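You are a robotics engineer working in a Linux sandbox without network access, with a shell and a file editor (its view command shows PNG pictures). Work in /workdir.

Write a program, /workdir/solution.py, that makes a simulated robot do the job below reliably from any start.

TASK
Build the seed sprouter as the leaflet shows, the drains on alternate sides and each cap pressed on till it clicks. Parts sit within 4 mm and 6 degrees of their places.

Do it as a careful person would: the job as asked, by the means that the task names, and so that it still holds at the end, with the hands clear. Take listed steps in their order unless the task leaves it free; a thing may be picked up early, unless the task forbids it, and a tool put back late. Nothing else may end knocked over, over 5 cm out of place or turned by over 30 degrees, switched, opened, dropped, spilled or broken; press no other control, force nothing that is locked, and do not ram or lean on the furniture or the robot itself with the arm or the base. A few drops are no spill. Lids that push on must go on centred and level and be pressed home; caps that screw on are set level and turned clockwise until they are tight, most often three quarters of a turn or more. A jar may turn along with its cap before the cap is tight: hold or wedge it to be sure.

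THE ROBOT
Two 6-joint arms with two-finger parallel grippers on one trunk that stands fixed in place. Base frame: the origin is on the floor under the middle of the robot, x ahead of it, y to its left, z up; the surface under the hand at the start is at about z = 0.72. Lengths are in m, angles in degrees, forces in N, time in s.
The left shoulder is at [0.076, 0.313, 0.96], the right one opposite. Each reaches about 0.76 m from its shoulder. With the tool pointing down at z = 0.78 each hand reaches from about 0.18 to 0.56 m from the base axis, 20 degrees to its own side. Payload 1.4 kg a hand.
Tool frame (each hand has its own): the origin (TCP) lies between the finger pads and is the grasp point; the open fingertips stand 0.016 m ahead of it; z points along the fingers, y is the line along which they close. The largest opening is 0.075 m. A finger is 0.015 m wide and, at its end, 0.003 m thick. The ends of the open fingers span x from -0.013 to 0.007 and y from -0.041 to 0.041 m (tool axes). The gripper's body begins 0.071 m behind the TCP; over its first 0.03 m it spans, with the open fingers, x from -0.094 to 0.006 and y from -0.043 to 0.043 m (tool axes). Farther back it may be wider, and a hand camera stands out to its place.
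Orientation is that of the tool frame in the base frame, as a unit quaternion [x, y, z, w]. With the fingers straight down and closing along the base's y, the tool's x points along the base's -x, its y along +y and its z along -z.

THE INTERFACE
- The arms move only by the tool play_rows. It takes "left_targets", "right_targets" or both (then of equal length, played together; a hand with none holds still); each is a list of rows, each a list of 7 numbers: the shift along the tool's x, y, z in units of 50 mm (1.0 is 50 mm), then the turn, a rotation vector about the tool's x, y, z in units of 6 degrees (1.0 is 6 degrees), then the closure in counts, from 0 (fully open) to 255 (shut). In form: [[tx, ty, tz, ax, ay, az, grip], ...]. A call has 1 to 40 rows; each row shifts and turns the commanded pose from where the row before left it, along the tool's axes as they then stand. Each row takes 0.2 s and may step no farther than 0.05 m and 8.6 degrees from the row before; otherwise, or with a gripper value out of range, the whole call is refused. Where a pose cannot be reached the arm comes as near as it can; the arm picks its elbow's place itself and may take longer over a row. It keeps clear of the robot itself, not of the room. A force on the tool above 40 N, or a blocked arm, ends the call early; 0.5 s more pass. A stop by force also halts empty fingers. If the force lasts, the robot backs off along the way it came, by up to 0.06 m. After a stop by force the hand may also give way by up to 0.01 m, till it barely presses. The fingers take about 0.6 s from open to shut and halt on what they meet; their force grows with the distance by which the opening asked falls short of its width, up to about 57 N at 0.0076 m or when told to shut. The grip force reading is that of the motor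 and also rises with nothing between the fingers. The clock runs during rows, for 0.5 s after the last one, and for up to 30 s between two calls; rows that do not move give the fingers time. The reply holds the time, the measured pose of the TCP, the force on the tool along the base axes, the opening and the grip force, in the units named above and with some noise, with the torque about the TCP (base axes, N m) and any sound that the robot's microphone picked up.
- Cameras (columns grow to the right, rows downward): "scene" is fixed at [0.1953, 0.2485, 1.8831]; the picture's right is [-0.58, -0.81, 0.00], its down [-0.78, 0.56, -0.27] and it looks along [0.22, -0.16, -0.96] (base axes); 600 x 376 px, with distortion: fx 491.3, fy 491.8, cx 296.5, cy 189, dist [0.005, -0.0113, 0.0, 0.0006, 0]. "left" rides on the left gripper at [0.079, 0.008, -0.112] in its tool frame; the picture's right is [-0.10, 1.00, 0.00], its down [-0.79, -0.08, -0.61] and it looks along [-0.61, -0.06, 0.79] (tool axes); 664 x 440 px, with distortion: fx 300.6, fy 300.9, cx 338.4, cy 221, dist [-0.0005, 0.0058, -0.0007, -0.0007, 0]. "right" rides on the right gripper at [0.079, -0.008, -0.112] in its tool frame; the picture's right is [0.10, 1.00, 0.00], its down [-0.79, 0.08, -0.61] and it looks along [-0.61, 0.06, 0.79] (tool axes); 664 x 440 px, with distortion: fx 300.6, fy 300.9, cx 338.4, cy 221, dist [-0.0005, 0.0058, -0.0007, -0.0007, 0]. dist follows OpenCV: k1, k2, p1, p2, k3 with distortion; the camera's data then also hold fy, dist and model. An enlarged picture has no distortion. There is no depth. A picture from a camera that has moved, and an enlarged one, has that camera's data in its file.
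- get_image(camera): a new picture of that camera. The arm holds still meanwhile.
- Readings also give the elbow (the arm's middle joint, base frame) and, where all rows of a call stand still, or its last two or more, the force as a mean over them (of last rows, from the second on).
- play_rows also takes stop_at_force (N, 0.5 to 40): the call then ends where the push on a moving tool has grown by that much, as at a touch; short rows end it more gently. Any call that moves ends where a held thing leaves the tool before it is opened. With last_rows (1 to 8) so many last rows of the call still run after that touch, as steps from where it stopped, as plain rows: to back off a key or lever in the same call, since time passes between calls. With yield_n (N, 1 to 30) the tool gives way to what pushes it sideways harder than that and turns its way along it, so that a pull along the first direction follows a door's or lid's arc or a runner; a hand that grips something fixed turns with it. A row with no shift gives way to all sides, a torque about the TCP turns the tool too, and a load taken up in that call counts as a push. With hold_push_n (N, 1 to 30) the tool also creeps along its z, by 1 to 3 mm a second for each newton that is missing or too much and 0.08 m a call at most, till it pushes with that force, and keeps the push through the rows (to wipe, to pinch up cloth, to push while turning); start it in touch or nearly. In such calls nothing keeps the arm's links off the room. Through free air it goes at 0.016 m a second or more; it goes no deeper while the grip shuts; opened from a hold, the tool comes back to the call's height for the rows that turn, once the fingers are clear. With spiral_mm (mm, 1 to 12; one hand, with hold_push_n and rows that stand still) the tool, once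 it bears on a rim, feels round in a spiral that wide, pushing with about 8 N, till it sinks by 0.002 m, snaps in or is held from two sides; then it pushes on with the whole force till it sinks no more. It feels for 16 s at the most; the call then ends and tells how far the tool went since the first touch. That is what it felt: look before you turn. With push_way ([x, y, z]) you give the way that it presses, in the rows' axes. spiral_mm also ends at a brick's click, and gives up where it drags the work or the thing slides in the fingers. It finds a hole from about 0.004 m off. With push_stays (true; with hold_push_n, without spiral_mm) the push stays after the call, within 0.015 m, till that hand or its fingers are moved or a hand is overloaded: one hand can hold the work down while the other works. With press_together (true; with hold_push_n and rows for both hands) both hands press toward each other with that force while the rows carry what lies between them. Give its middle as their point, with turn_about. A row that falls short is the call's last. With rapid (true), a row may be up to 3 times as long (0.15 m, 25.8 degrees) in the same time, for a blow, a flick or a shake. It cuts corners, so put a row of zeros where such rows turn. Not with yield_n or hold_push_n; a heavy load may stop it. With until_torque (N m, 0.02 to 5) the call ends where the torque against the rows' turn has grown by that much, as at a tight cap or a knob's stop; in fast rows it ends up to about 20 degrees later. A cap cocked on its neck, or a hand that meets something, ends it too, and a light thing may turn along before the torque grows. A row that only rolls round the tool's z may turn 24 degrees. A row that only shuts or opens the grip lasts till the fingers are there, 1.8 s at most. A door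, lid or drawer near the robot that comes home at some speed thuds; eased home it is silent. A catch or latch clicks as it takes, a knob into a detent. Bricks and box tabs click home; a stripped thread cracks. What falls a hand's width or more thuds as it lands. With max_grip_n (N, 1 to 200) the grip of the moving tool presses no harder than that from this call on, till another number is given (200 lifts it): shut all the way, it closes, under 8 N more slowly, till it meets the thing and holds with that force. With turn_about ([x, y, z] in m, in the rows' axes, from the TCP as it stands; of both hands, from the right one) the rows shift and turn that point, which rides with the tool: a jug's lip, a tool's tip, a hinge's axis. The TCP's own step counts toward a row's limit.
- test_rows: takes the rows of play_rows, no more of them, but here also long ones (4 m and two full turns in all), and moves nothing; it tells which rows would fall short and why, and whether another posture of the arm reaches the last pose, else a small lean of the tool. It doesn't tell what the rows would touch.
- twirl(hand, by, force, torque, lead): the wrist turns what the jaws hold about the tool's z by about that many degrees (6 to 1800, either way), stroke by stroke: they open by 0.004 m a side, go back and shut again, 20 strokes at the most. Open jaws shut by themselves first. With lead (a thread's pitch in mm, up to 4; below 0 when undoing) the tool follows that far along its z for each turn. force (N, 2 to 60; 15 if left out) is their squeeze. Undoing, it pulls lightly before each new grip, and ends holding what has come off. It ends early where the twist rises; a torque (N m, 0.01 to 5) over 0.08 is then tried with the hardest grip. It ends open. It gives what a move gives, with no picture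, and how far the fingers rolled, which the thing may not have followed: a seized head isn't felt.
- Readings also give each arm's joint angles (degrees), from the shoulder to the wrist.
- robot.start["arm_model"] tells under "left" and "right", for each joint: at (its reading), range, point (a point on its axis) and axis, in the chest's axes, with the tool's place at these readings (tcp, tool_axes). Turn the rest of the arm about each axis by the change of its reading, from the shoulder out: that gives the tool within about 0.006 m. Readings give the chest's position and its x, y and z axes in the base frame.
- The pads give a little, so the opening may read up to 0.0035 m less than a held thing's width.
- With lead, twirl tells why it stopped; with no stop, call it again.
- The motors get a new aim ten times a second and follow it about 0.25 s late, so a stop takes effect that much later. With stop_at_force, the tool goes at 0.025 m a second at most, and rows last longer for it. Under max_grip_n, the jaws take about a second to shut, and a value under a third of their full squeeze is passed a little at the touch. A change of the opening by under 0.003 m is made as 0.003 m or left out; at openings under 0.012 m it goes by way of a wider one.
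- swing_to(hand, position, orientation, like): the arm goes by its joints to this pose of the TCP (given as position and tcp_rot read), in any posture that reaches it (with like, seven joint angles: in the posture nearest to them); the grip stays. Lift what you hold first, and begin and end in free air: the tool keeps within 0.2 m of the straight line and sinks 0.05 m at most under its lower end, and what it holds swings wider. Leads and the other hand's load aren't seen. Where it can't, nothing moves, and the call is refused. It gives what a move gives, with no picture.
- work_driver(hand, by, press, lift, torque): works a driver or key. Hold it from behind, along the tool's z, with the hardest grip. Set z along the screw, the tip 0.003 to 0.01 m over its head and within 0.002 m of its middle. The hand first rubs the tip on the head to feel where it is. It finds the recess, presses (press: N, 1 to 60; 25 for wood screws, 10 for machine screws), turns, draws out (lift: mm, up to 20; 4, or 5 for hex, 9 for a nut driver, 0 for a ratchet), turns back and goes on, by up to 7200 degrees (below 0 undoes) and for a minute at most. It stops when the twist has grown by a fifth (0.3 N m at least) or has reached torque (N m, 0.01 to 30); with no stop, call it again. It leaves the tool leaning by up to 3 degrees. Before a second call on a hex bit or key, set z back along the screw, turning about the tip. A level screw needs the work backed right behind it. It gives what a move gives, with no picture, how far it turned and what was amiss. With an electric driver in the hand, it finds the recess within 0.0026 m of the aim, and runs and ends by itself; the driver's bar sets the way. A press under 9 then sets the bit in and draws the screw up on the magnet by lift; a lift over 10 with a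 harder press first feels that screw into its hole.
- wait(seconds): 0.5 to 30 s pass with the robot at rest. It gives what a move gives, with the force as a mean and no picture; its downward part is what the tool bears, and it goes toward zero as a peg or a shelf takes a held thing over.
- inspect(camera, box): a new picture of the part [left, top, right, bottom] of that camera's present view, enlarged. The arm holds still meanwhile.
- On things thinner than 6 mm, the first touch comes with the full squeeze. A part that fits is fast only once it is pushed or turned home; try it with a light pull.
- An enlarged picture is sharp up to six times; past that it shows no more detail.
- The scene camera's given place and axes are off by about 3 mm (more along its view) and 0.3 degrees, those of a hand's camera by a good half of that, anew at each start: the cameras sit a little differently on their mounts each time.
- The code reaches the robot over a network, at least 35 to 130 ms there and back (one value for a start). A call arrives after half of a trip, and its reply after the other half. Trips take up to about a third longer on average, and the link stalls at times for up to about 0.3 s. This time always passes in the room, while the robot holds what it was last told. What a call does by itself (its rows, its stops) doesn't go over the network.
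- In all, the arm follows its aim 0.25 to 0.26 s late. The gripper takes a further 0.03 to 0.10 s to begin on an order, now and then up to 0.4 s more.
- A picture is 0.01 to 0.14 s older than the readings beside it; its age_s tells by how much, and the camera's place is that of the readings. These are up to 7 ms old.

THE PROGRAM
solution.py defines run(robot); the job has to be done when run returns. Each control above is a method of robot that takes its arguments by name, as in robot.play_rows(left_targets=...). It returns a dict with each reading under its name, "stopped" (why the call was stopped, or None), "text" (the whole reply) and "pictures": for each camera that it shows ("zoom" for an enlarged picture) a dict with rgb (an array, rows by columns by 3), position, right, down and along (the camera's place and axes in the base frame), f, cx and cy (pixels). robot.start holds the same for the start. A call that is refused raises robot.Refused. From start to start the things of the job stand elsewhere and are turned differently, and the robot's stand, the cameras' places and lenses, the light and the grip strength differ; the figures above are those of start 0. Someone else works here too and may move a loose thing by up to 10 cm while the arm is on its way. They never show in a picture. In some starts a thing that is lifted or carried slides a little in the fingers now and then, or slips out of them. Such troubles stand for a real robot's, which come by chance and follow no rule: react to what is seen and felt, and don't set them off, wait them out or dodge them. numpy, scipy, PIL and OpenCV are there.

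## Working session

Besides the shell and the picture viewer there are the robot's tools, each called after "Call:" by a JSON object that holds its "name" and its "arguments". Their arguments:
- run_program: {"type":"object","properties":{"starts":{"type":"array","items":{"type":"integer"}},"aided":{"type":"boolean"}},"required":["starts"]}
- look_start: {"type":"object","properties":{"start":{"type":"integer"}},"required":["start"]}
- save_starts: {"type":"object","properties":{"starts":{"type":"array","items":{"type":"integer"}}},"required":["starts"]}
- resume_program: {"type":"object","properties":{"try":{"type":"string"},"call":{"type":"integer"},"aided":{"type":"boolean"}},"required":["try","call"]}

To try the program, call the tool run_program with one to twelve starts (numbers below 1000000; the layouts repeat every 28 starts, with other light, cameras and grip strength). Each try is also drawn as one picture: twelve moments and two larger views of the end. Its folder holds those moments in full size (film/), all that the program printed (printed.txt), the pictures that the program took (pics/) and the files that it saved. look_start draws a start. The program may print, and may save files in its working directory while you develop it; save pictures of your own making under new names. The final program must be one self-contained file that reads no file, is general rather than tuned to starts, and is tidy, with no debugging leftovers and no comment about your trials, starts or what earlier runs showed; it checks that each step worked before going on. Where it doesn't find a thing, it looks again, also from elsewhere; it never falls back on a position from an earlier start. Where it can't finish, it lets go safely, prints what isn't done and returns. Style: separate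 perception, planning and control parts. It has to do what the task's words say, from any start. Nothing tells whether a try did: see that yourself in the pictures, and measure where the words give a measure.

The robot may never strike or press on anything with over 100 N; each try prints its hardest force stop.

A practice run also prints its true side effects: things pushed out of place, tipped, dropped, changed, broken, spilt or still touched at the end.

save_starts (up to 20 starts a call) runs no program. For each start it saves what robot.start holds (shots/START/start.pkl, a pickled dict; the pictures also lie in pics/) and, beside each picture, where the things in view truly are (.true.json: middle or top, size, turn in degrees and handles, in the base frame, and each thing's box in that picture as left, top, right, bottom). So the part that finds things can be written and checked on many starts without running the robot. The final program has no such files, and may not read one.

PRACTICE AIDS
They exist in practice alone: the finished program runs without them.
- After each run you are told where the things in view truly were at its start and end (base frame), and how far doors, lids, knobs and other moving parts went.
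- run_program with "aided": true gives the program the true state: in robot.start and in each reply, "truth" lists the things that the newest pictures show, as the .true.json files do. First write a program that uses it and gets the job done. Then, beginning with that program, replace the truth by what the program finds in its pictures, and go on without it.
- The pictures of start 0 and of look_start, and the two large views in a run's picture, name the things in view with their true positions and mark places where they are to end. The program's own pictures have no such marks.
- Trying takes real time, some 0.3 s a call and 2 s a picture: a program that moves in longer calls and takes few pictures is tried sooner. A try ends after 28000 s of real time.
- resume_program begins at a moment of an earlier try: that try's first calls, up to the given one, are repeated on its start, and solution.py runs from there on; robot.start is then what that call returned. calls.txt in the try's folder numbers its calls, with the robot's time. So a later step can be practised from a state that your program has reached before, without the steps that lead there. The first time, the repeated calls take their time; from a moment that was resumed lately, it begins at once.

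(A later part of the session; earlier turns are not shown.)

```bash
cd /workdir && cat dev/p4_world.py
```

```text
class Part:
    """One part. Its frame is in the base frame, or in the tool frame while a hand holds it."""

    def __init__(self, shape, frame, states):
        self.shape, self.frame, self.states = shape, frame, states
        self.hand = None
        self.built = False


def arm_doubt():
    """The covariance of an arm's joint offsets and of its base's step.

    The wrist's offsets are the large ones. Each comes with a step of the base that makes up for
    it at the fingertips, as long as these point down.
    """
    ways = np.diag(np.r_[np.array([0.3, 0.5, 0.6, 4.0, 1.8, 2.6]) * DEG, np.array([3, 2.5, 3]) * MM, np.array([0.3, 0.5, 0.15]) * DEG])
    ways[6:9, 3:6] = np.array([[15.8, 0, 0], [0, 2.3, -1.5], [-2.6, 0, 0]]) * MM
    ways[0, 4] = 0.5 * DEG
    return ways @ ways.T


class World:
    """A Kalman filter over the parts' poses and over how far the hands and cameras are from their readings.

    An arm's error is made of offsets of its joints, a step of its base, and a sway of the tool that
    fades and is drawn anew as the arm moves. Each camera sits a little off its given mount.
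    """

    SAG = np.r_[0, 0.8 * DEG, np.zeros(6), -2 * MM, 0, -0.8 * DEG, 0]
    SWAY = spread(1.3 * MM, 0.35 * DEG)
    SWAY_FADES = 45 * DEG
    PINCHED = spread((MM, 0.3 * MM, MM), (0.5 * DEG, DEG, 0.5 * DEG))
    FIT_FLAW = spread(0.25 * MM, 0.15 * DEG)
    FIT_TRUST = 0.3

    def __init__(self, start):
        self.doubt = np.zeros((0, 0))
        self.arm_states = {hand: self._grow(block_diag(arm_doubt(), self.SWAY)) for hand in HANDS}
        self.mount_states = {hand: self._grow(spread(1.5 * MM, 0.2 * DEG)) for hand in HANDS}
        self.mount_states["scene"] = self._grow(spread(4 * MM, 0.3 * DEG))
        self.error = np.zeros(len(self.doubt))
        for hand in HANDS:
            self.error[self.arm_states[hand][:12]] = self.SAG
        self.parts, self.read, self.opening, self.force = [], {}, {}, {}
        self.note(start)
        self.lens = {camera: Picture(data, camera) for camera, data in start["pictures"].items()}
        self.given_mount = {camera: inverse(self.read.get(camera, pose())) @ lens.read_pose for camera, lens in self.lens.items()}

    def _grow(self, doubt):
        self.doubt = block_diag(self.doubt, doubt) if len(self.doubt) else doubt
        return np.arange(len(self.doubt) - len(doubt), len(self.doubt))

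    def _remap(self, states, rows, noise):
        """Replaces these states by linear combinations of all states, plus noise."""
        change = np.eye(len(self.doubt))
        change[states] = rows
        self.doubt = change @ self.doubt @ change.T
        self.doubt[np.ix_(states, states)] += noise

    def _rows(self, states, block):
        rows = np.zeros((6, len(self.doubt)))
        rows[:, states] = block
        return rows

    def note(self, reply):
        """Takes in the readings of a reply."""
        for hand in HANDS:
            read = pose(Rotation.from_quat(reply[hand + "_tcp_rot"]).as_matrix(), reply[hand + "_position"])
            moved = length(self.joints(hand) - ARMS[hand].solve(read)) if hand in self.read else 0.0
            if moved > 0.3 * DEG:
                kept, sway = math.exp(-moved / self.SWAY_FADES), self.arm_states[hand][12:]
                self.error[sway] *= kept
                self._remap(sway, self._rows(sway, kept * np.eye(6)), (1 - kept ** 2) * self.SWAY)
            self.read[hand], self.opening[hand] = read, reply[hand + "_opening"]
            self.force[hand] = np.array(reply[hand + "_force"])

    def joints(self, hand):
        return ARMS[hand].solve(self.read[hand])

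    def _arm_error(self, hand):
        """The joints' offsets, and the frames that act before and after the arm's model."""
        offsets, footing, sway = self.error[self.arm_states[hand]].reshape(3, 6)
        base = pose(None, ARMS[hand].base)
        return offsets, nudged(base, footing) @ inverse(base), nudged(pose(), sway)

    def tools_at(self, hand, joints):
        """Where the tool truly is at these readings of the joints."""
        offsets, before, after = self._arm_error(hand)
        return before @ ARMS[hand].chain(joints + offsets)[0] @ after

    def links_at(self, hand, joints):
        """Where the balls that cover the links truly are at these readings of the joints."""
        offsets, before, _ = self._arm_error(hand)
        return apply(before, ARMS[hand].balls(joints + offsets))

    def joints_for(self, hand, tools):
        """The readings of the joints at which the tool is truly at these poses."""
        offsets, before, after = self._arm_error(hand)
        return ARMS[hand].solve(inverse(before) @ tools @ inverse(after)) - offsets

    def reading_for(self, hand, tool):
        """The reading of the tool's pose at which it is truly at this one."""
        return ARMS[hand].chain(self.joints_for(hand, tool))[0]

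    def tool(self, hand):
        return self.tools_at(hand, self.joints(hand))

    def mount(self, camera):
        return nudged(self.given_mount[camera], self.error[self.mount_states[camera]])

    def _carrier(self, camera):
        return self.tool(camera) if camera in HANDS else pose()

    def camera_pose(self, camera):
        return self._carrier(camera) @ self.mount(camera)

    def frame(self, part):
        return self.tool(part.hand) @ part.frame if part.hand else part.frame

    def bodies(self, without=()):
        return [(part.shape, self.frame(part)) for part in self.parts if part not in without]

    def loose(self, shape=None):
        return [part for part in self.parts if not part.built and not part.hand and shape in (None, part.shape)]

    def held(self, hand):
        return next((part for part in self.parts if part.hand == hand), None)

    def summit(self):
        """The stack's top layer, or None before it is begun."""
        layers = [part for part in self.parts if part.built and part.shape in (DISH, LID, *TRAYS)]
        return max(layers, key=lambda part: part.frame[2, 3], default=None)

    def levels(self):
        """The heights at which a fallen part may rest: the table, and the floors and rims of loose parts and of the stack."""
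        feet = [TABLE] + [part.frame[2, 3] for part in [self.summit()] if part]
        return [TABLE] + [foot + height * MM for foot in feet for height in (FLOOR, RIM)]

    def slots(self):
        """The frames at which a divider may stand: in the holder's empty slots, and in the top seed tray."""
        frames = [part.frame @ upright(slot * MM, 0, 8 * MM) for part in self.loose() if part.shape in HOLDERS
                  for slot in HOLDER_SLOTS if slot not in part.shape.slots]
        return frames + [part.frame @ upright(0, 0, FLOOR * MM) for part in [self.summit()] if part and part.shape is SEED_TRAY]

    def mask(self, picture, tools=None):
        """Marks what the arms hide in the picture, where they are or with their tools at the given poses."""
        for hand in HANDS:
            tool = (tools or {}).get(hand, self.tool(hand))
            picture.hide([apply(tool, hull) for hull in gripper_hulls(self.opening[hand])],
                         (1.5 if hand == picture.camera else 2) * MM)
            if hand != picture.camera:
                picture.hide(link_hulls(self.links_at(hand, self.joints_for(hand, tool))), 10 * MM)
        return picture

    def view(self, camera):
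        """What the camera should show now."""
        return self.mask(self.lens[camera].moved(self.camera_pose(camera)))

    def adopt(self, camera, data):
        """Makes a picture of a camera's reply."""
        picture = Picture(data, camera)
        if camera in HANDS:
            self.read[camera] = picture.read_pose @ inverse(self.given_mount[camera])
        picture.pose = self.camera_pose(camera)
        return self.mask(picture)

    def _tool_rows(self, hand, point):
        """How the states move a point that rides on a hand."""
        arm, tool = ARMS[hand], self.tool(hand)
        by_joints = arm.jacobian(self.joints(hand) + self._arm_error(hand)[0])
        at_tool = np.hstack([by_joints, lever(arm.base, tool[:3, 3]), axes_of(tool)])
        return self._rows(self.arm_states[hand], lever(tool[:3, 3], point) @ at_tool)

    def _camera_rows(self, camera, point):
        """How the states move a point that rides on a camera."""
        rows = self._rows(self.mount_states[camera], lever(self.camera_pose(camera)[:3, 3], point) @ axes_of(self._carrier(camera)))
        return rows + self._tool_rows(camera, point) if camera in HANDS else rows

    def _part_rows(self, part):
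        if not part.hand:
            return self._rows(part.states, np.eye(6))
        return self._rows(part.states, axes_of(self.tool(part.hand))) + self._tool_rows(part.hand, self.frame(part)[:3, 3])

    def _seen_rows(self, camera, part):
        return self._part_rows(part) - self._camera_rows(camera, self.frame(part)[:3, 3])

    def camera_doubt(self, camera, point):
        rows = self._camera_rows(camera, point)
        return rows @ self.doubt @ rows.T

    def seen_doubt(self, camera, part, slack=None):
        """The covariance of the part's pose as this camera sees it, were it loosened by the slack."""
        rows = self._seen_rows(camera, part)
        doubt = rows @ self.doubt @ rows.T + self.FIT_FLAW
        return doubt if slack is None else doubt + rows[:, part.states] @ slack @ rows[:, part.states].T

    def absorb(self, picture, part, fit):
        """Corrects all states by a fit of this part in this picture, in two rounds since the first step may be long."""
        total = np.zeros(len(self.doubt))
        for _ in range(2):
            moved = self.camera_pose(picture.camera) @ inverse(picture.pose)
            rows, turn = self._seen_rows(picture.camera, part), axes_of(moved)
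            information = self.FIT_TRUST * turn @ fit.information @ turn.T
            pull = self.FIT_TRUST * turn @ fit.pull + information @ (step_between(self.frame(part), moved @ fit.guess) + rows @ total)
            gain = self.doubt @ rows.T @ np.linalg.inv(np.eye(6) + information @ self.seen_doubt(picture.camera, part))
            change, total = gain @ pull - total, gain @ pull
            self.error += change[:len(self.error)]
            for other in self.parts:
                other.frame = nudged(other.frame, change[other.states])
        self.doubt -= gain @ information @ rows @ self.doubt
        self.doubt = (self.doubt + self.doubt.T) / 2
        picture.pose = self.camera_pose(picture.camera)

    def add(self, shape, frame, doubt):
        self.parts.append(Part(shape, frame, self._grow(doubt)))
        return self.parts[-1]

    def loosen(self, part, doubt):
        """The part may have moved by this much."""
        self.doubt[np.ix_(part.states, part.states)] += doubt

    def reset(self, part, frame, doubt):
        """Forgets what was known of the part's pose."""
        part.frame = frame
        self._remap(part.states, 0.0, doubt)

    def hand_over(self, part, hand):
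        """From now on the part rides on this hand, or with None stands in the room, where it is now."""
        frame, rows = self.frame(part), self._part_rows(part)
        if hand:
            rows = axes_of(self.tool(hand)).T @ (rows - self._tool_rows(hand, frame[:3, 3]))
            frame = inverse(self.tool(hand)) @ frame
        part.hand, part.frame = hand, frame
        self._remap(part.states, rows, 0.0)

    def pinch(self, part, hand, grasp):
        """The hand has shut on the part near this grasp, and so has centred it and laid it flat to the pads."""
        self.hand_over(part, hand)
        ideal = inverse(grasp)
        spin = np.outer(ideal[:3, 2], ideal[:3, 2]) * (part.shape is LID)
        to_part = lever(PADS, ideal[:3, 3])
        kept = to_part @ block_diag(np.diag([1.0, 0.0, 1.0]), np.diag([0.0, 1.0, 0.0]) + spin) @ np.linalg.inv(to_part)
        part.frame = nudged(ideal, kept @ step_between(ideal, part.frame))
        noise = self.PINCHED + block_diag(np.zeros((3, 3)), spin * (2 * DEG) ** 2)
        self._remap(part.states, self._rows(part.states, kept), to_part @ noise @ to_part.T)


def slide(part, scale=1.0):
    """How far a held part may have slid between the pads."""
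    to_part = lever(PADS, part.frame[:3, 3])
    return to_part @ spread((3 * MM, 0.3 * MM, 3 * MM), (0.4 * DEG, 5 * DEG, 0.4 * DEG)) @ to_part.T * scale ** 2


def on_table(shape, shift, turn):
    """The doubt about a part that stands level, if it may be shifted and turned by this much."""
    return spread((shift, shift, 0.15 * MM), (0.1 * DEG, 0.1 * DEG, turn if shape.period else 0.1 * DEG))


def nudge(part):
    """How far a part may have been pushed, or if it is held, have slid."""
    return slide(part) if part.hand else on_table(part.shape, 3 * MM, 2 * DEG)


def shown_share(picture, shape, frame, others=()):
    """The share of the part's main edges, of those facing the camera, that the picture should show."""
    eye = apply(inverse(frame), picture.eye)
    points, _, kinds = shape.edges(eye)
    facing = (kinds[~shape.hides(points, eye)] == MAIN).sum()
    return (visible_edges(picture, shape, frame, others)[2] == MAIN).sum() / max(facing, 1)


class Eyes:
    """Takes pictures, finds parts in them and keeps the world up to date."""

    FEWEST, FEWEST_TO_MOVE = 16, 36
    SURE = 0.62

    def __init__(self, robot, world):
        self.robot, self.world = robot, world

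    def picture(self, camera):
        return self.world.adopt(camera, self.robot.get_image(camera=camera)["pictures"][camera])

    def close_up(self, camera, points, margin):
        """An enlarged picture round these points, as far as they are in view."""
        view = self.world.view(camera)
        size = np.array([view.width, view.height], float)
        pixels = view.project(points)
        pad = margin * view.focal[0] / length(points.mean(0) - view.eye)
        low, high = np.clip(pixels.min(0) - pad, 0, size), np.clip(pixels.max(0) + pad, 0, size)
        half = size / 2 * np.clip(((high - low) / size).max(), 1 / 6, 1)
        if half[0] > 0.45 * size[0]:
            return self.picture(camera)
        middle = np.clip((low + high) / 2, half, size - half)
        box = [int(round(value)) for value in np.r_[middle - half, middle + half]]
        return self.world.adopt(camera, self.robot.inspect(camera=camera, box=box)["pictures"]["zoom"])

    def fit(self, picture, part, slack=None, least=0.5):
        """Fits a known part. Tells whether it was there, or None if the picture leaves that open.

        Slack is how far the part may have been displaced; it counts only if the picture speaks for it.
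        With less than the least share of its main edges found, the part is not there.
        """
        world = self.world
        frame, others = world.frame(part), world.bodies(without=[part])
        fit = fit_widely(picture, part.shape, frame, 2 * world.seen_doubt(picture.camera, part), others)
        fewest = self.FEWEST if part.shape in CAPS else self.FEWEST_TO_MOVE
        if slack is not None and fit.seen >= fewest and fit.score < 0.9:
            wider = fit_edges(picture, part.shape, frame, 2 * world.seen_doubt(picture.camera, part, slack), others)
            if wider.seen >= fewest and wider.main >= self.SURE and wider.score > fit.score + 0.08:
                world.loosen(part, slack)
                fit = wider
        if fit.seen >= self.FEWEST and fit.main >= self.SURE:
            world.absorb(picture, part, fit)
            return True
        barred = part.shape in CAPS and not part.hand and shown_share(picture, part.shape, frame, others) < 0.6
        return None if fit.seen < fewest or fit.main >= least or barred else False

    def look(self, camera, part, slack=None, least=0.5):
        """Measures the part in an enlarged picture. Tells what fit tells."""
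        world = self.world
        points, _, kinds = visible_edges(world.view(camera), part.shape, world.frame(part), world.bodies(without=[part]))
        if (kinds == MAIN).sum() < self.FEWEST:
            return None
        sway = np.sqrt(np.diag(world.seen_doubt(camera, part, slack))[:3]).max()
        return self.fit(self.close_up(camera, points, 5 * MM + 2.5 * sway), part, slack, least)

    def compare(self, camera, part, base):
        """Measures a held part and the base under it in one picture, the better shown first. Tells what fit tells of each."""
        world, slacks = self.world, {part: slide(part), base: nudge(base)}
        picture = self.close_up(camera, np.vstack([apply(world.frame(each), each.shape.corners) for each in slacks]), 8 * MM)
        order = sorted(slacks, key=lambda each: -shown_share(picture, each.shape, world.frame(each), world.bodies(without=[each])))
        found = {each: self.fit(picture, each, slacks[each]) for each in order}
        return found[part], found[base]

    def follow(self, camera, top):
        """Seeks the stack's top part round its last place, and moves all built parts with it. Tells whether it was found."""
        world, picture = self.world, self.picture(camera)
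        stack = [part for part in world.parts if part.built or part is top]
        height = FLOOR * MM if top.shape is LID else top.shape.size[2]
        for _, frame in TopView(picture, top.frame[2, 3] + height).rectangles(64 * MM, 64 * MM, 8):
            turn = wrap(yaw_of(frame) - yaw_of(top.frame), 90 * DEG)
            guess = upright(*frame[:2, 3], top.frame[2, 3], yaw_of(top.frame) + turn)
            fit = fit_edges(picture, top.shape, guess, spread(5 * MM, (DEG, DEG, 3 * DEG)), world.bodies(without=stack))
            if length((guess - top.frame)[:3, 3]) < 0.14 and fit.seen >= 60 and fit.main > 0.75 and fit.minor > 0.45:
                change = levelled(fit.frame, 0.0) @ inverse(levelled(top.frame, 0.0))
                for part in stack:
                    part.frame = change @ part.frame
                    world.loosen(part, nudge(part))
                return True
        return False

    def in_view(self, camera, part):
        """Whether the camera should see enough of a standing part to tell if it is there."""
        return self._well_shown(self.world.view(camera), part.shape, part.frame, [part], 0.4)

    def scan(self, camera, wanted, fallen=False):
        """Looks over all that the camera shows for the wanted shapes. Adds the parts that it finds, and gives their shapes.

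        Known parts come first, since they tell where the camera truly is. Fallen parts may lie any
        way round, and on other parts.
        """
        world, view, found = self.world, self.world.view(camera), []
        known = [part for part in world.parts if part.shape not in CAPS and self._well_shown(view, part.shape, world.frame(part), [part])]
        for part in sorted(known, key=lambda part: length(world.frame(part)[:3, 3] - view.eye))[:2]:
            self.look(camera, part)
        picture, levels = self.picture(camera), world.levels() if fallen else [TABLE]
        masks, shapes = colour_masks(picture), {FLAT_DIVIDER if shape is DIVIDER else shape for shape in wanted}
        sightings = [Sighting(DIVIDER, picture.project(slot[:3, 3]), slot[2, 3], 0.0, yaw_of(slot)) for slot in world.slots()]
        for sighting in sightings + rectangle_sightings(picture, masks, shapes, levels) + cap_sightings(picture, masks, shapes, levels):
            shape = DIVIDER if sighting.shape is FLAT_DIVIDER else sighting.shape
            if found.count(shape) < wanted.count(shape) and self._confirm(picture, sighting, fallen):
                found.append(shape)
        return found

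    def _well_shown(self, picture, shape, frame, without=(), share=0.62):
        way = frame[:3, 3] - picture.eye
        return -way[2] > 0.42 * length(way) and shown_share(picture, shape, frame, self.world.bodies(without)) > share

    def _confirm(self, picture, sighting, fallen):
        """Checks a sighting, first in its own picture and then in an enlarged one, and adds the part."""
        world, shape, others = self.world, sighting.shape, self.world.bodies()
        picture.pose = world.camera_pose(picture.camera)
        guess, fitter = sighting.frame(picture), fit_fallen if fallen else fit_edges
        unsure = world.camera_doubt(picture.camera, guess[:3, 3])
        if not self._possible(shape, guess, math.sqrt(unsure[0, 0] + unsure[1, 1]), 14 * MM * (fallen and shape not in CAPS)) \
                or not self._well_shown(picture, shape, guess):
            return False
        ray = (guess[:3, 3] - picture.eye) / (guess[:3, 3] - picture.eye)[2]
        doubt = 2 * block_diag(np.outer(ray, ray) * (unsure[2, 2] + (sighting.level > TABLE) * (2 * MM) ** 2), unsure[3:5, 3:5], 0.0)
        doubt += spread((4 * MM, 4 * MM, 0.5 * MM), (0.2 * DEG, 0.2 * DEG, 3 * DEG))
        if shape not in CAPS:
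            rough = fitter(picture, shape, guess, doubt, others)
            if rough.main < 0.45 + 0.15 * fallen or not self._possible(shape, rough.frame, 0.0, 5 * MM):
                return False
            guess, doubt = rough.frame, np.linalg.inv(0.03 * rough.information + np.linalg.inv(doubt))
        close = self.close_up(picture.camera, apply(guess, shape.corners), 10 * MM)
        fit = fitter(close, shape, guess, doubt, others)
        if shape in TRAYS:
            fit = fit_drain(close, shape, fit.frame, others)
        if not fit or fit.seen < 30 or fit.main < 0.66 + 0.08 * fallen or shape not in CAPS and fit.minor < 0.45 \
                or not self._possible(shape, fit.frame, 0.0, 2 * MM):
            return False
        if fallen and (abs(fit.frame[2, 3] - TABLE) > 4 * MM or tilt_of(fit.frame) > 3 * DEG):
            part = world.add(shape, fit.frame, spread((60 * MM, 60 * MM, 7 * MM), (4 * DEG, 4 * DEG, 20 * DEG)))
        else:
            part = world.add(shape, levelled(fit.frame, TABLE), on_table(shape, 60 * MM, 20 * DEG))
        world.absorb(close, part, fit)
        return True

    def _possible(self, shape, frame, doubt, leeway):
        """Whether a part could rest there, give or take the leeway: it neither floats nor lies in another one."""
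        middle, bodies = apply(frame, shape.middle), self.world.bodies()
        for other, other_frame in bodies:
            apart = apply(other_frame, other.middle) - middle
            alike = other is shape or min(other.size[:2].min(), shape.size[:2].min()) > 100 * MM
            if alike and abs(apart[2]) < 0.3 * (shape.size[2] + other.size[2]) \
                    and length(apart[:2]) < 0.3 * (shape.size[0] + other.size[0]) + (2 * doubt if other is shape else 0):
                return False
        gap = gaps(apply(frame, shape.points), bodies).min() - shape.points[:, 2].min()
        return -9 * MM - leeway < gap < 4 * MM + leeway
```

```bash
cd /workdir && cat dev/p5_plan.py
```

```text
# ======================================================================================
# Planning
# ======================================================================================

PICK_HEIGHTS = np.array([0, 30, 70]) * MM
DEAREST = 14.0
# Leans and rolls at which the rubber of the fingertips, and not their hard shell, bears on a level face.
DRAG_STANCES = {shape: [(lean, roll) for lean in leans for roll in (-110, -90, 90, 110)]
                for shapes, leans in (((LID, FLAT_DIVIDER), (30, 38, 45, 52)), (CAPS, (54, 58))) for shape in shapes}
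# Grasps that cost this much hold by the very tips, and serve only to bring a part nearer or to turn it up.
FRAIL = 5.0
# Tilts (degrees) at which a toppled cap may be set down: it rights itself from the first ones, and lies after the others.
CAP_TILTS = (0, 14, 28, 90, 115, 180)


def raised(frame, heights):
    """The frame, or array of frames, at each of these heights over its place."""
    return np.stack([shifted(frame, height * UP) for height in heights])


def pads_at(point, heading, lean):
    """The tool pose that has the middle of the pads at this point (mm and degrees)."""
    return tool_pose(np.array(point) * MM, heading * DEG, lean * DEG) @ pose(None, -PADS)


def tips_at(point, heading, lean, roll):
    """The tool pose that has the lowest place of the shut fingertips at this point (lean and roll in degrees)."""
    tool = tool_pose(point, heading, lean * DEG) @ pose(rot_z(roll * DEG))
    heights = FINGERTIPS @ tool[2, :3]
    return tool @ pose(None, -FINGERTIPS[heights < heights.min() + 1.5 * MM].mean(0))


class Grasps:
    """The ways to hold a shape. Tools holds poses in the part's frame, by grasp and by turn of symmetry."""

    def __init__(self, shape, width, ways):
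        self.width = width * MM
        self.approach, self.release = self.width + 15 * MM, max(self.width + 8 * MM, 14 * MM)
        self.turns = np.array([pose(rot_z(turn)) for turn in np.arange(0, 359 * DEG, shape.period or 15 * DEG)])
        self.tools = self.turns[None] @ np.array([tool for tool, _ in ways])[:, None]
        self.costs = np.array([cost for _, cost in ways])


@functools.lru_cache(maxsize=None)
def grasps_of(shape):
    leans = (0, 10, 20, 30, 38, 45, 49, 52, 55)
    if shape in TRAYS:
        stances = ((0, 30), (10, 30), (20, 30), (30, 30), (36, 31), (40, 33), (43, 35), (47, 35))
        return Grasps(shape, 3, [(pose(rot_z(side * DEG)) @ pads_at((offset, 63.5, height), heading, lean),
                                  (lean / 40) ** 2 + (offset / 45) ** 2)
                                 for side in (0, 90, 180, 270) for heading in (0, 180)
                                 for offset in (-45, -38, -22, 0, 22, 38, 45) for lean, height in stances])
    if shape is DIVIDER:
        return Grasps(shape, 3, [(pads_at((0, offset, 17), 90, lean), (lean / 35) ** 2 + (offset / 25) ** 2)
                                 for offset in range(-33, 34, 11) for lean in leans])
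    if shape is FLAT_DIVIDER:
        return Grasps(shape, 22, [(tips_at((0, offset * MM, 0), 90 * DEG, lean, 0), (lean / 25) ** 2 + ((abs(offset) - 36) / 25) ** 2)
                                  for offset in range(-48, 49, 12) for lean in leans[:5]])
    if shape is LID:
        return Grasps(shape, 32, [(pads_at((0, 0, 24.5), heading, lean), (lean / 45) ** 2)
                                  for heading in range(0, 90, 10) for lean in leans + (58,)])
    height = 15 if shape is SIPHON_CAP else 13
    ways = [(pads_at((0, 0, height), 0, lean), (lean / 30) ** 2) for lean in leans]
    ways += [(pads_at((-short, 0, height + 1), 0, lean), FRAIL + short / 3) for short in (2.5, 5) for lean in (53, 55, 56.5)]
    ways += [(tool_pose(shape.middle, 0, lean * DEG) @ pose(None, (0, 0, -11.5 * MM)), FRAIL + 2) for lean in range(-180, 180, 10)]
    return Grasps(shape, shape.size[0] / MM, ways)


class Seat:
    """Where a part is to go: a pose on a base part, or on the table when there is no base.

    Gates are the heights over the seat just before the part meets an edge that it has to pass, from
    the top down. At the entry's height it is free.
    """

    def __init__(self, base, offset, gates, entry):
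        self.base, self.offset, self.gates, self.entry = base, offset, gates, entry
        self.heights = np.array([0.0, gates[-1], entry, max(entry, 45 * MM)])

    @property
    def frame(self):
        return self.base.frame @ self.offset if self.base else self.offset

    def turned(self, turn):
        return Seat(self.base, self.offset @ turn, self.gates, self.entry)


def table_seat(frame):
    return Seat(None, frame, [6 * MM], PICK_HEIGHTS[-1])


def seat_on(base, shape, side):
    """The seat of a shape on this base. For a tray, side is the bearing of its drain in degrees."""
    if shape is DIVIDER:
        return Seat(base, upright(0, 0, FLOOR * MM), [35 * MM, 25.5 * MM], 60 * MM)
    if shape is SIPHON_CAP:
        return Seat(base, upright(DRAIN * MM, 0, FLOOR * MM), [16 * MM], 55 * MM)
    if shape is VENT_CAP:
        return Seat(base, upright(0, 0, 30 * MM), [13.5 * MM], 38 * MM)
    turn = 0 if side is None else 90 * round(wrap(side * DEG - yaw_of(base.frame)) / (90 * DEG))
    return Seat(base, upright(0, 0, base.shape.size[2] - FOOT * MM, turn * DEG), [11 * MM], 35 * MM)


class Source:
    """Where a part can be had: a known part itself, or a divider at an offset from it. The rest is what stays behind."""

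    def __init__(self, part, offset=None, rest=None):
        self.part, self.rest = part, rest
        self.shape, self.offset = (part.shape, pose()) if offset is None else (DIVIDER, offset)


class Carry:
    """One hand takes a part with a grasp (the tool in the part's frame) and brings it to a seat."""

    def __init__(self, cost, hand, grasp, seat):
        self.cost, self.hand, self.grasp, self.seat = cost, hand, grasp, seat


class Planner:
    """Chooses grasps, lookouts and routes. It keeps the arms over the ground that the parts stood on."""

    def __init__(self, world):
        self.world = world
        self.ground = np.array([(x, y) for x in (-0.2, 0.3) for y in (-0.45, 0.45)])
        self.fence = None
        self.reconsider(0)

    def reconsider(self, setbacks):
        """After setbacks, postures get extra costs at random, so that other ones are tried."""
        self.setbacks, self.whim = setbacks, np.random.default_rng(setbacks).normal(0, 2, 6)

    def mark_ground(self):
        """Adds the parts' present places to the ground that is known to be free of tall things."""
        self.ground = np.vstack([self.ground] + [apply(part.frame, part.shape.corners)[:, :2] for part in self.world.loose()])
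        self.fence = ConvexHull(self.ground).equations

    def overhang(self, points):
        """How far beyond the known ground the points are."""
        if self.fence is None:
            return np.zeros(points.shape[:-1])
        return (points[..., :2] @ self.fence[:, :2].T + self.fence[:, 2]).max(-1)

    def cloud(self, hand, joints, opening, load=None, stride=1):
        """For each posture the points that cover arm, gripper and load, and the room each needs."""
        points, room = (values[::stride] for values in gripper_cloud(round(opening, 3)))
        if load:
            outline = apply(load.frame, load.shape.points[load.shape.kinds != RING][::3])
            points, room = np.vstack([points, outline]), np.r_[room, np.zeros(len(outline))]
        balls, points = self.world.links_at(hand, joints), apply(self.world.tools_at(hand, joints), points)
        return np.concatenate([points, balls], 1), np.r_[room, np.full(balls.shape[1], LINK_RADIUS)]

    def arm_gaps(self, hand, joints):
        """A function that gives the distance of points from this arm in any of these postures."""
        points, room = self.cloud(hand, joints, self.world.opening[hand], self.world.held(hand), stride=3)
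        trees = [(cKDTree(points[:, chosen].reshape(-1, 3)), radius)
                 for chosen, radius in ((room < LINK_RADIUS, 8 * MM), (room >= LINK_RADIUS, 1.4 * LINK_RADIUS))]
        return lambda places: np.min([tree.query(places, distance_upper_bound=0.22)[0] - radius for tree, radius in trees], 0)

    def clearance(self, hand):
        """How far the arm and its load are from the table and the parts."""
        world, load = self.world, self.world.held(hand)
        points, room = self.cloud(hand, world.joints(hand)[None], world.opening[hand], load, stride=3)
        return (gaps(points, world.bodies(without=[load])) - room).min()

    def strain(self, hand, tools, heights=(0.0,)):
        """The cost of the postures for each tool pose raised by these heights; infinite out of reach."""
        joints = self.world.joints_for(hand, raised(tools, heights))
        slack = ARMS[hand].slack(joints).min(0) / DEG
        cost = 2 * np.maximum(1 - slack / 22, 0) ** 2 + (joints[0, ..., 5] / 2.2) ** 2 + (joints[0, ..., 4] / 1.2) ** 2
        cost += 0.4 * min(self.setbacks, 3) * (1 + np.sin(joints[0] @ self.whim))
        return np.where(slack > 2, cost, np.inf)

    def risk(self, hand, tool, heights, opening, bodies, least=-MM):
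        """The cost of how near the hand comes to things on its way straight down to this pose."""
        points, room = self.cloud(hand, self.world.joints_for(hand, raised(tool, heights)), opening)
        gap = (gaps(points, bodies + [(STAND, pose())]) - room).min()
        beyond = max((self.overhang(points) + room).max() - 10 * MM, 0)
        return np.inf if gap < least or beyond > 70 * MM else 4 * math.exp(-gap / (3 * MM)) + (beyond / (30 * MM)) ** 2

    def _safest(self, hand, tools, strains, heights, opening, bodies, bound):
        """Of these tool poses the one of least strain and risk, as cost and index."""
        best = (np.inf, None)
        for index in np.argsort(strains):
            if strains[index] >= min(bound, best[0]):
                break
            best = min(best, (strains[index] + self.risk(hand, tools[index], heights, opening, bodies), index), key=lambda pair: pair[0])
        return best

    def carry(self, shape, start, seat, bodies, bound=np.inf, hands=HANDS):
        """The best single carry from start to the seat, or None. Bodies are the other parts."""
        grasps, best = grasps_of(shape), None
        picks, places = start @ grasps.tools, seat.frame @ grasps.tools
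        for hand in hands:
            taking, leaving = self.strain(hand, picks, PICK_HEIGHTS), self.strain(hand, places, seat.heights)
            least = np.where(bool(seat.base) & (grasps.costs >= FRAIL), np.inf, grasps.costs + taking.min(1) + leaving.min(1))
            for way in np.argsort(least):
                if least[way] >= bound:
                    break
                cost, pick = self._safest(hand, picks[way], taking[way], PICK_HEIGHTS, grasps.approach,
                                          bodies + [(shape, start)], bound - least[way] + taking[way].min())
                if pick is None or cost == np.inf:
                    continue
                cost += grasps.costs[way]
                more, place = self._safest(hand, places[way], leaving[way], seat.heights, grasps.release,
                                           bodies + [(shape, seat.frame)], bound - cost)
                if cost + more < bound:
                    bound = cost + more
                    best = Carry(bound, hand, grasps.tools[way, pick], seat.turned(grasps.turns[place] @ grasps.turns[pick].T))
        return best

    def placing(self, part, seats):
        """Of these seats, turned in any way that suits the held part, the one that its hand reaches best; or None."""
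        grasps, bodies = grasps_of(part.shape), self.world.bodies(without=[part])
        seats = [seat.turned(turn) for seat in seats for turn in grasps.turns]
        tools = [seat.frame @ inverse(part.frame) for seat in seats]
        strains = [self.strain(part.hand, tool, seat.heights) for seat, tool in zip(seats, tools)]
        best, bound = None, np.inf
        for index in np.argsort(strains):
            if strains[index] >= bound:
                break
            cost = strains[index] + self.risk(part.hand, tools[index], seats[index].heights, grasps.release, bodies, -2 * MM)
            if cost < bound:
                best, bound = seats[index], cost
        return best

    def rests(self, shape, near, bodies, tilt=0):
        """Seats on free places of the table. A tilt (degrees) is toward an arm or away from it."""
        seats = []
        for x, y, _ in self.free_spots(shape, near, bodies):
            bearing = math.atan2(y - math.copysign(ARMS["left"].base[1], y), x - ARMS["left"].base[0])
            for yaw in (bearing, bearing + math.pi) if tilt else np.arange(0, shape.period or DEG, 45 * DEG):
                seats.append(table_seat(rested(shape, rot_z(yaw) @ rot_y(tilt * DEG), (x, y, TABLE))))
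        return seats

    def resting(self, part):
        """The best place on the table for a held part, as upright as it can be; or None."""
        bodies, near = self.world.bodies(without=[part]), self.world.frame(part)[:3, 3]
        seats = (self.placing(part, self.rests(part.shape, near, bodies, tilt)) for tilt in CAP_TILTS if part.shape in CAPS or not tilt)
        return next(filter(None, seats), None)

    def free_spots(self, shape, near, bodies):
        """A few places on the table, well within reach, with room for the part whichever way it is turned."""
        grid = np.array([(x, y, TABLE + 15 * MM) for x in np.arange(0.28, 0.64, 0.02) for y in np.arange(-0.4, 0.56, 0.02)])
        radius = length(shape.size[:2]) / 2
        room = np.min([other.distance(apply(inverse(frame), grid)) - (45 * MM if other in (DISH, *CAPS) else 30 * MM)
                       for other, frame in bodies], 0)
        grid = grid[(room > radius - 15 * MM * (shape not in CAPS)) & (self.overhang(grid) < -radius)]
        reach = np.min([np.linalg.norm(grid[:, :2] - arm.base[:2], axis=1) for arm in ARMS.values()], 0)
        spots = []
        for spot in grid[np.argsort(np.abs(reach - 0.38) + 0.2 * np.linalg.norm(grid - near, axis=1))]:
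            if len(spots) < 4 and all(length(spot - other) > 0.09 for other in spots):
                spots.append(spot)
        return spots

    def relay(self, shape, start, seat, bodies, bound=np.inf):
        """The first carry of the best way that sets the part down on the table once, or None."""
        best, detour = None, 2.5
        for rest in self.rests(shape, start[:3, 3], bodies):
            second = self.carry(shape, rest.frame, seat, bodies, bound - detour)
            first = second and self.carry(shape, start, rest, bodies, bound - detour - second.cost)
            if first:
                first.cost = bound = first.cost + second.cost + detour
                best = first
        return best

    def sources(self, shape):
        """Where a part of this shape can be had. One that was left badly seated on the stack comes first."""
        found = [Source(part) for part in self.world.loose(shape)]
        if shape is DIVIDER and not found:
            found = [Source(part, upright(slot * MM, 0, 8 * MM), holder_shape(tuple(other for other in part.shape.slots if other != slot)))
                     for part in self.world.loose() if part.shape in HOLDERS for slot in part.shape.slots]
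        return [source for source in found if source.part.frame[2, 3] > TABLE + 25 * MM] or found

    def fetch(self, shape, seat):
        """The best source for the seat, and the carry that takes the part there or to a halfway rest; or twice None."""
        for part in self.world.loose(FLAT_DIVIDER) if shape is DIVIDER else ():
            if carry := self.rescue(part, []):
                return Source(part), carry
        best, bound = (None, None), DEAREST
        for plan in (self.carry,) if shape is DIVIDER else (self.carry, self.relay):
            for source in self.sources(shape):
                bodies = self.world.bodies(without=[source.part]) + [(source.rest, source.part.frame)] * bool(source.rest)
                carry = plan(shape, source.part.frame @ source.offset, seat, bodies, bound)
                if carry:
                    best, bound = (source, carry), carry.cost
        return best

    def within_reach(self, shape, frame, bodies):
        """Whether a hand could take a part that stands there, among these bodies."""
        grasps = grasps_of(shape)
        picks = (frame @ grasps.tools[grasps.costs < FRAIL]).reshape(-1, 4, 4)
        bodies = bodies + [(shape, frame)]
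        for hand in HANDS:
            strains = self.strain(hand, picks, PICK_HEIGHTS)
            if any(self.risk(hand, picks[index], PICK_HEIGHTS, grasps.approach, bodies) < 3 + 2 * (shape is FLAT_DIVIDER)
                   for index in np.argsort(strains)[:np.isfinite(strains).sum()]):
                return True
        return False

    def rescue(self, part, later):
        """The best carry of the part to a place on the table where the later bodies won't bar it, or None."""
        bodies, best = self.world.bodies(without=[part]), None
        for tilt in CAP_TILTS[:-1] if toppled(part.frame) else (0,):
            for rest in () if best else self.rests(part.shape, part.frame[:3, 3], bodies, tilt):
                if self.within_reach(part.shape, levelled(rest.frame, TABLE), later):
                    best = self.carry(part.shape, part.frame, rest, bodies, best.cost if best else DEAREST + 2 * FRAIL) or best
        return best

    def meeting(self, part, seat):
        """How a divider that is held by its edges gets into the other hand by its faces, and so to the seat.

        Gives the pose of the giving tool, and the source and the carry of the taking one; or None.
        """
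        world, giver, taker = self.world, part.hand, other_hand(part.hand)
        offers = [(upright(x, y, z, yaw * DEG), edge) for x in (0.3, 0.38, 0.46) for y in (-0.1, 0.0, 0.1) for z in (0.9, 0.97)
                  for yaw in range(0, 360, 30) for edge in ON_EDGE]
        tools = np.array([frame @ inverse(part.frame @ edge) for frame, edge in offers])
        strains, bodies = self.strain(giver, tools), world.bodies(without=[part])
        best, bound = None, DEAREST
        for index in np.argsort(strains)[:60]:
            (frame, edge), tool = offers[index], tools[index]
            cost = strains[index] + self.risk(giver, tool, (0.0,), world.opening[giver], bodies, 30 * MM)
            carry = cost < bound and self.carry(DIVIDER, frame, seat, bodies + [gripper_body(tool, world.opening[giver])], bound - cost, [taker])
            if carry:
                points, room = self.cloud(taker, world.joints_for(taker, raised(frame @ carry.grasp, PICK_HEIGHTS)), 0.0, stride=4)
                between = self.arm_gaps(giver, world.joints_for(giver, tool[None]))(points) - 1.4 * room
                cost += carry.cost + 6 * max(1 - between[:, room > 0].min() / (60 * MM), 0) ** 2
                if cost < bound:
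                    best, bound = (tool, Source(part, edge), carry), cost
        return best

    def drag(self, part, later):
        """The best way to draw a part within reach by pressing on it with the fingertips, as a carry; or None."""
        bodies, best, bound = self.world.bodies(without=[part]), None, DEAREST
        outline = apply(part.frame, part.shape.points)
        for hand, aside, distance in itertools.product(HANDS, (0, -25, 25, -50, 50), (45 * MM, 70 * MM, 95 * MM)):
            bearing = math.atan2(*(part.frame[:3, 3] - ARMS[hand].base)[1::-1])
            way = -rot_z(bearing + aside * DEG)[:, 0]
            end = shifted(part.frame, distance * way)
            room = gaps(outline + np.linspace(0.2, 1.1, 10)[:, None, None] * distance * way, bodies, table=False).min()
            spot = part.frame[:3, 3] + part.shape.size[2] * UP - 4 * MM * way
            if part.shape is LID:
                corners = apply(part.frame, [(x * 46 * MM, y * 46 * MM, FLOOR * MM) for x in (-1, 1) for y in (-1, 1)])
                spot = corners[np.argmax(corners @ way)]
            tools = np.array([tips_at(spot, bearing, lean, roll) for lean, roll in DRAG_STANCES[part.shape]])
            costs = self.strain(hand, tools, PICK_HEIGHTS) + [(lean / 40) ** 2 for lean, _ in DRAG_STANCES[part.shape]]
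            costs += (aside / 40) ** 2 + distance / (50 * MM) + 4 * math.exp(-room / (10 * MM))
            if room > min(4 * MM, gaps(outline, bodies, table=False).min()) and costs.min() < bound and self.within_reach(part.shape, shifted(end, -10 * MM * way), later):
                for tool, cost in zip(tools[costs < bound], costs[costs < bound]):
                    cost += max(self.risk(hand, shifted(tool, share * distance * way), PICK_HEIGHTS, 0.0, bodies) for share in (0, 0.5, 1))
                    if cost < bound:
                        best, bound = Carry(cost, hand, inverse(part.frame) @ tool, table_seat(end)), cost
        return best

    def lookout(self, hand, part, seat):
        """A pose from which this hand's camera watches the other hand bring the part to its seat, or None."""
        world, worker = self.world, part.hand
        frames = raised(seat.frame, seat.heights)
        tools = frames @ inverse(part.frame)
        apart = self.arm_gaps(worker, np.vstack([world.joints_for(worker, tools), world.joints(worker)]))
        target = frames[1, :3, 3] + part.shape.middle / 2
        bearing = math.atan2(*(target - ARMS[hand].base)[1::-1])
        along = (tools[1] @ world.mount(worker))[:3, 3] - target
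        along = math.atan2(along[1], along[0])
        poses, costs = [], []
        for side, slope, distance, turn, above in itertools.product(range(-75, 76, 15), (32, 42, 52, 62), (0.23, 0.28, 0.33, 0.39),
                                                                    (-26, 0, 26), (10, 22)):
            heading = bearing + side * DEG
            tool = tool_pose(target, heading + turn * DEG, (52 - slope + above) * DEG)
            sight = rot_z(heading) @ rot_y(slope * DEG)[:, 0]
            poses.append(shifted(tool, -distance * sight - tool[:3, :3] @ world.mount(hand)[:3, 3]))
            costs.append(8 * (distance - 0.23) + ((slope - 46) / 22) ** 2 + math.cos(heading - along) ** 2 * (part.shape not in TRAYS))
        poses = np.array(poses)
        costs = np.array(costs) + self.strain(hand, poses)
        bodies, best, bound = world.bodies(without=[part]), None, np.inf
        for index in np.argsort(costs):
            if costs[index] >= bound:
                break
            points, room = self.cloud(hand, world.joints_for(hand, poses[index][None]), 0.0, stride=4)
            between = (apart(points) - 1.4 * room).min()
            if between < 18 * MM or (self.overhang(points) + room).max() > 30 * MM \
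                    or (gaps(points, bodies + [(STAND, pose())]) - room).min() < 35 * MM:
                continue
            view = world.mask(world.lens[hand].moved(poses[index] @ world.mount(hand)), {hand: poses[index], worker: tools[1]})
            cost = costs[index] + 4 * (1 - shown_share(view, part.shape, frames[1], bodies))
            cost += 3 * (1 - shown_share(view, seat.base.shape, seat.base.frame))
            cost += (3 + 3 * self.setbacks) * max(1 - between / (70 * MM), 0) ** 2
            if cost < bound and self.route(hand, poses[index]) is not None:
                best, bound = poses[index], cost
        return best

    def route(self, hand, tool):
        """Readings that lead the tool, with what it holds, through free air to this pose; or None."""
        world, arm, other = self.world, ARMS[hand], other_hand(hand)
        load, start, goal = world.held(hand), world.joints(hand), world.joints_for(hand, tool)
        bodies = world.bodies(without=[load, world.held(other)]) + [(STAND, pose())]
        apart = self.arm_gaps(other, world.joints(other)[None])

        def leg(first, last):
            return np.linspace(first, last, 2 + int(np.abs(last - first).max() / (3 * DEG)))

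        def measure(joints):
            points, room = self.cloud(hand, joints, world.opening[hand], load, stride=4)
            gap = np.minimum(gaps(points, bodies), apart(points) - 5 * MM) - room
            return gap.min(), (self.overhang(points) + room).max()

        def lack(first, last):
            gap, beyond = measure(leg(first, last))
            return max(least - gap, 0.3 * (beyond - most), 0.0)

        def detours(joints):
            vias = [joints] + [np.clip(joints + np.array([0, back, fold, -back - fold, 0, 0]) * DEG, arm.LOW + 3 * DEG, arm.HIGH - 3 * DEG)
                               for back in (-7, -15, -26, -40, -58) for fold in (-15, 0, 15, 35)]
            return [(via, lack(joints, via)) for via in vias]

        if measure(goal[None])[0] < 0:
            return None
        ends = measure(np.stack([start, goal]))
        least, most = min(25 * MM, ends[0] - 2 * MM), max(ends[1], 0) + 12 * MM
        best, bound = None, 1.0 + (least - min(6 * MM, least)) / (5 * MM) * 3
        ways = [(length(a - start) + length(b - a) + length(goal - b) - length(goal - start), max(lack_a, lack_b), a, b)
                for (a, lack_a), (b, lack_b) in itertools.product(detours(start), detours(goal))] if lack(start, goal) else [(0, 0, start, goal)]
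        bound += 2
        for extra, lacking, a, b in sorted(ways, key=lambda way: way[0] + 600 * way[1]):
            if extra + 600 * lacking >= bound:
                break
            cost = extra + 600 * max(lacking, lack(a, b))
            if cost < bound:
                best, bound = np.vstack([leg(start, a), leg(a, b), leg(b, goal)]), cost
        return None if best is None else arm.chain(best)[0]
```

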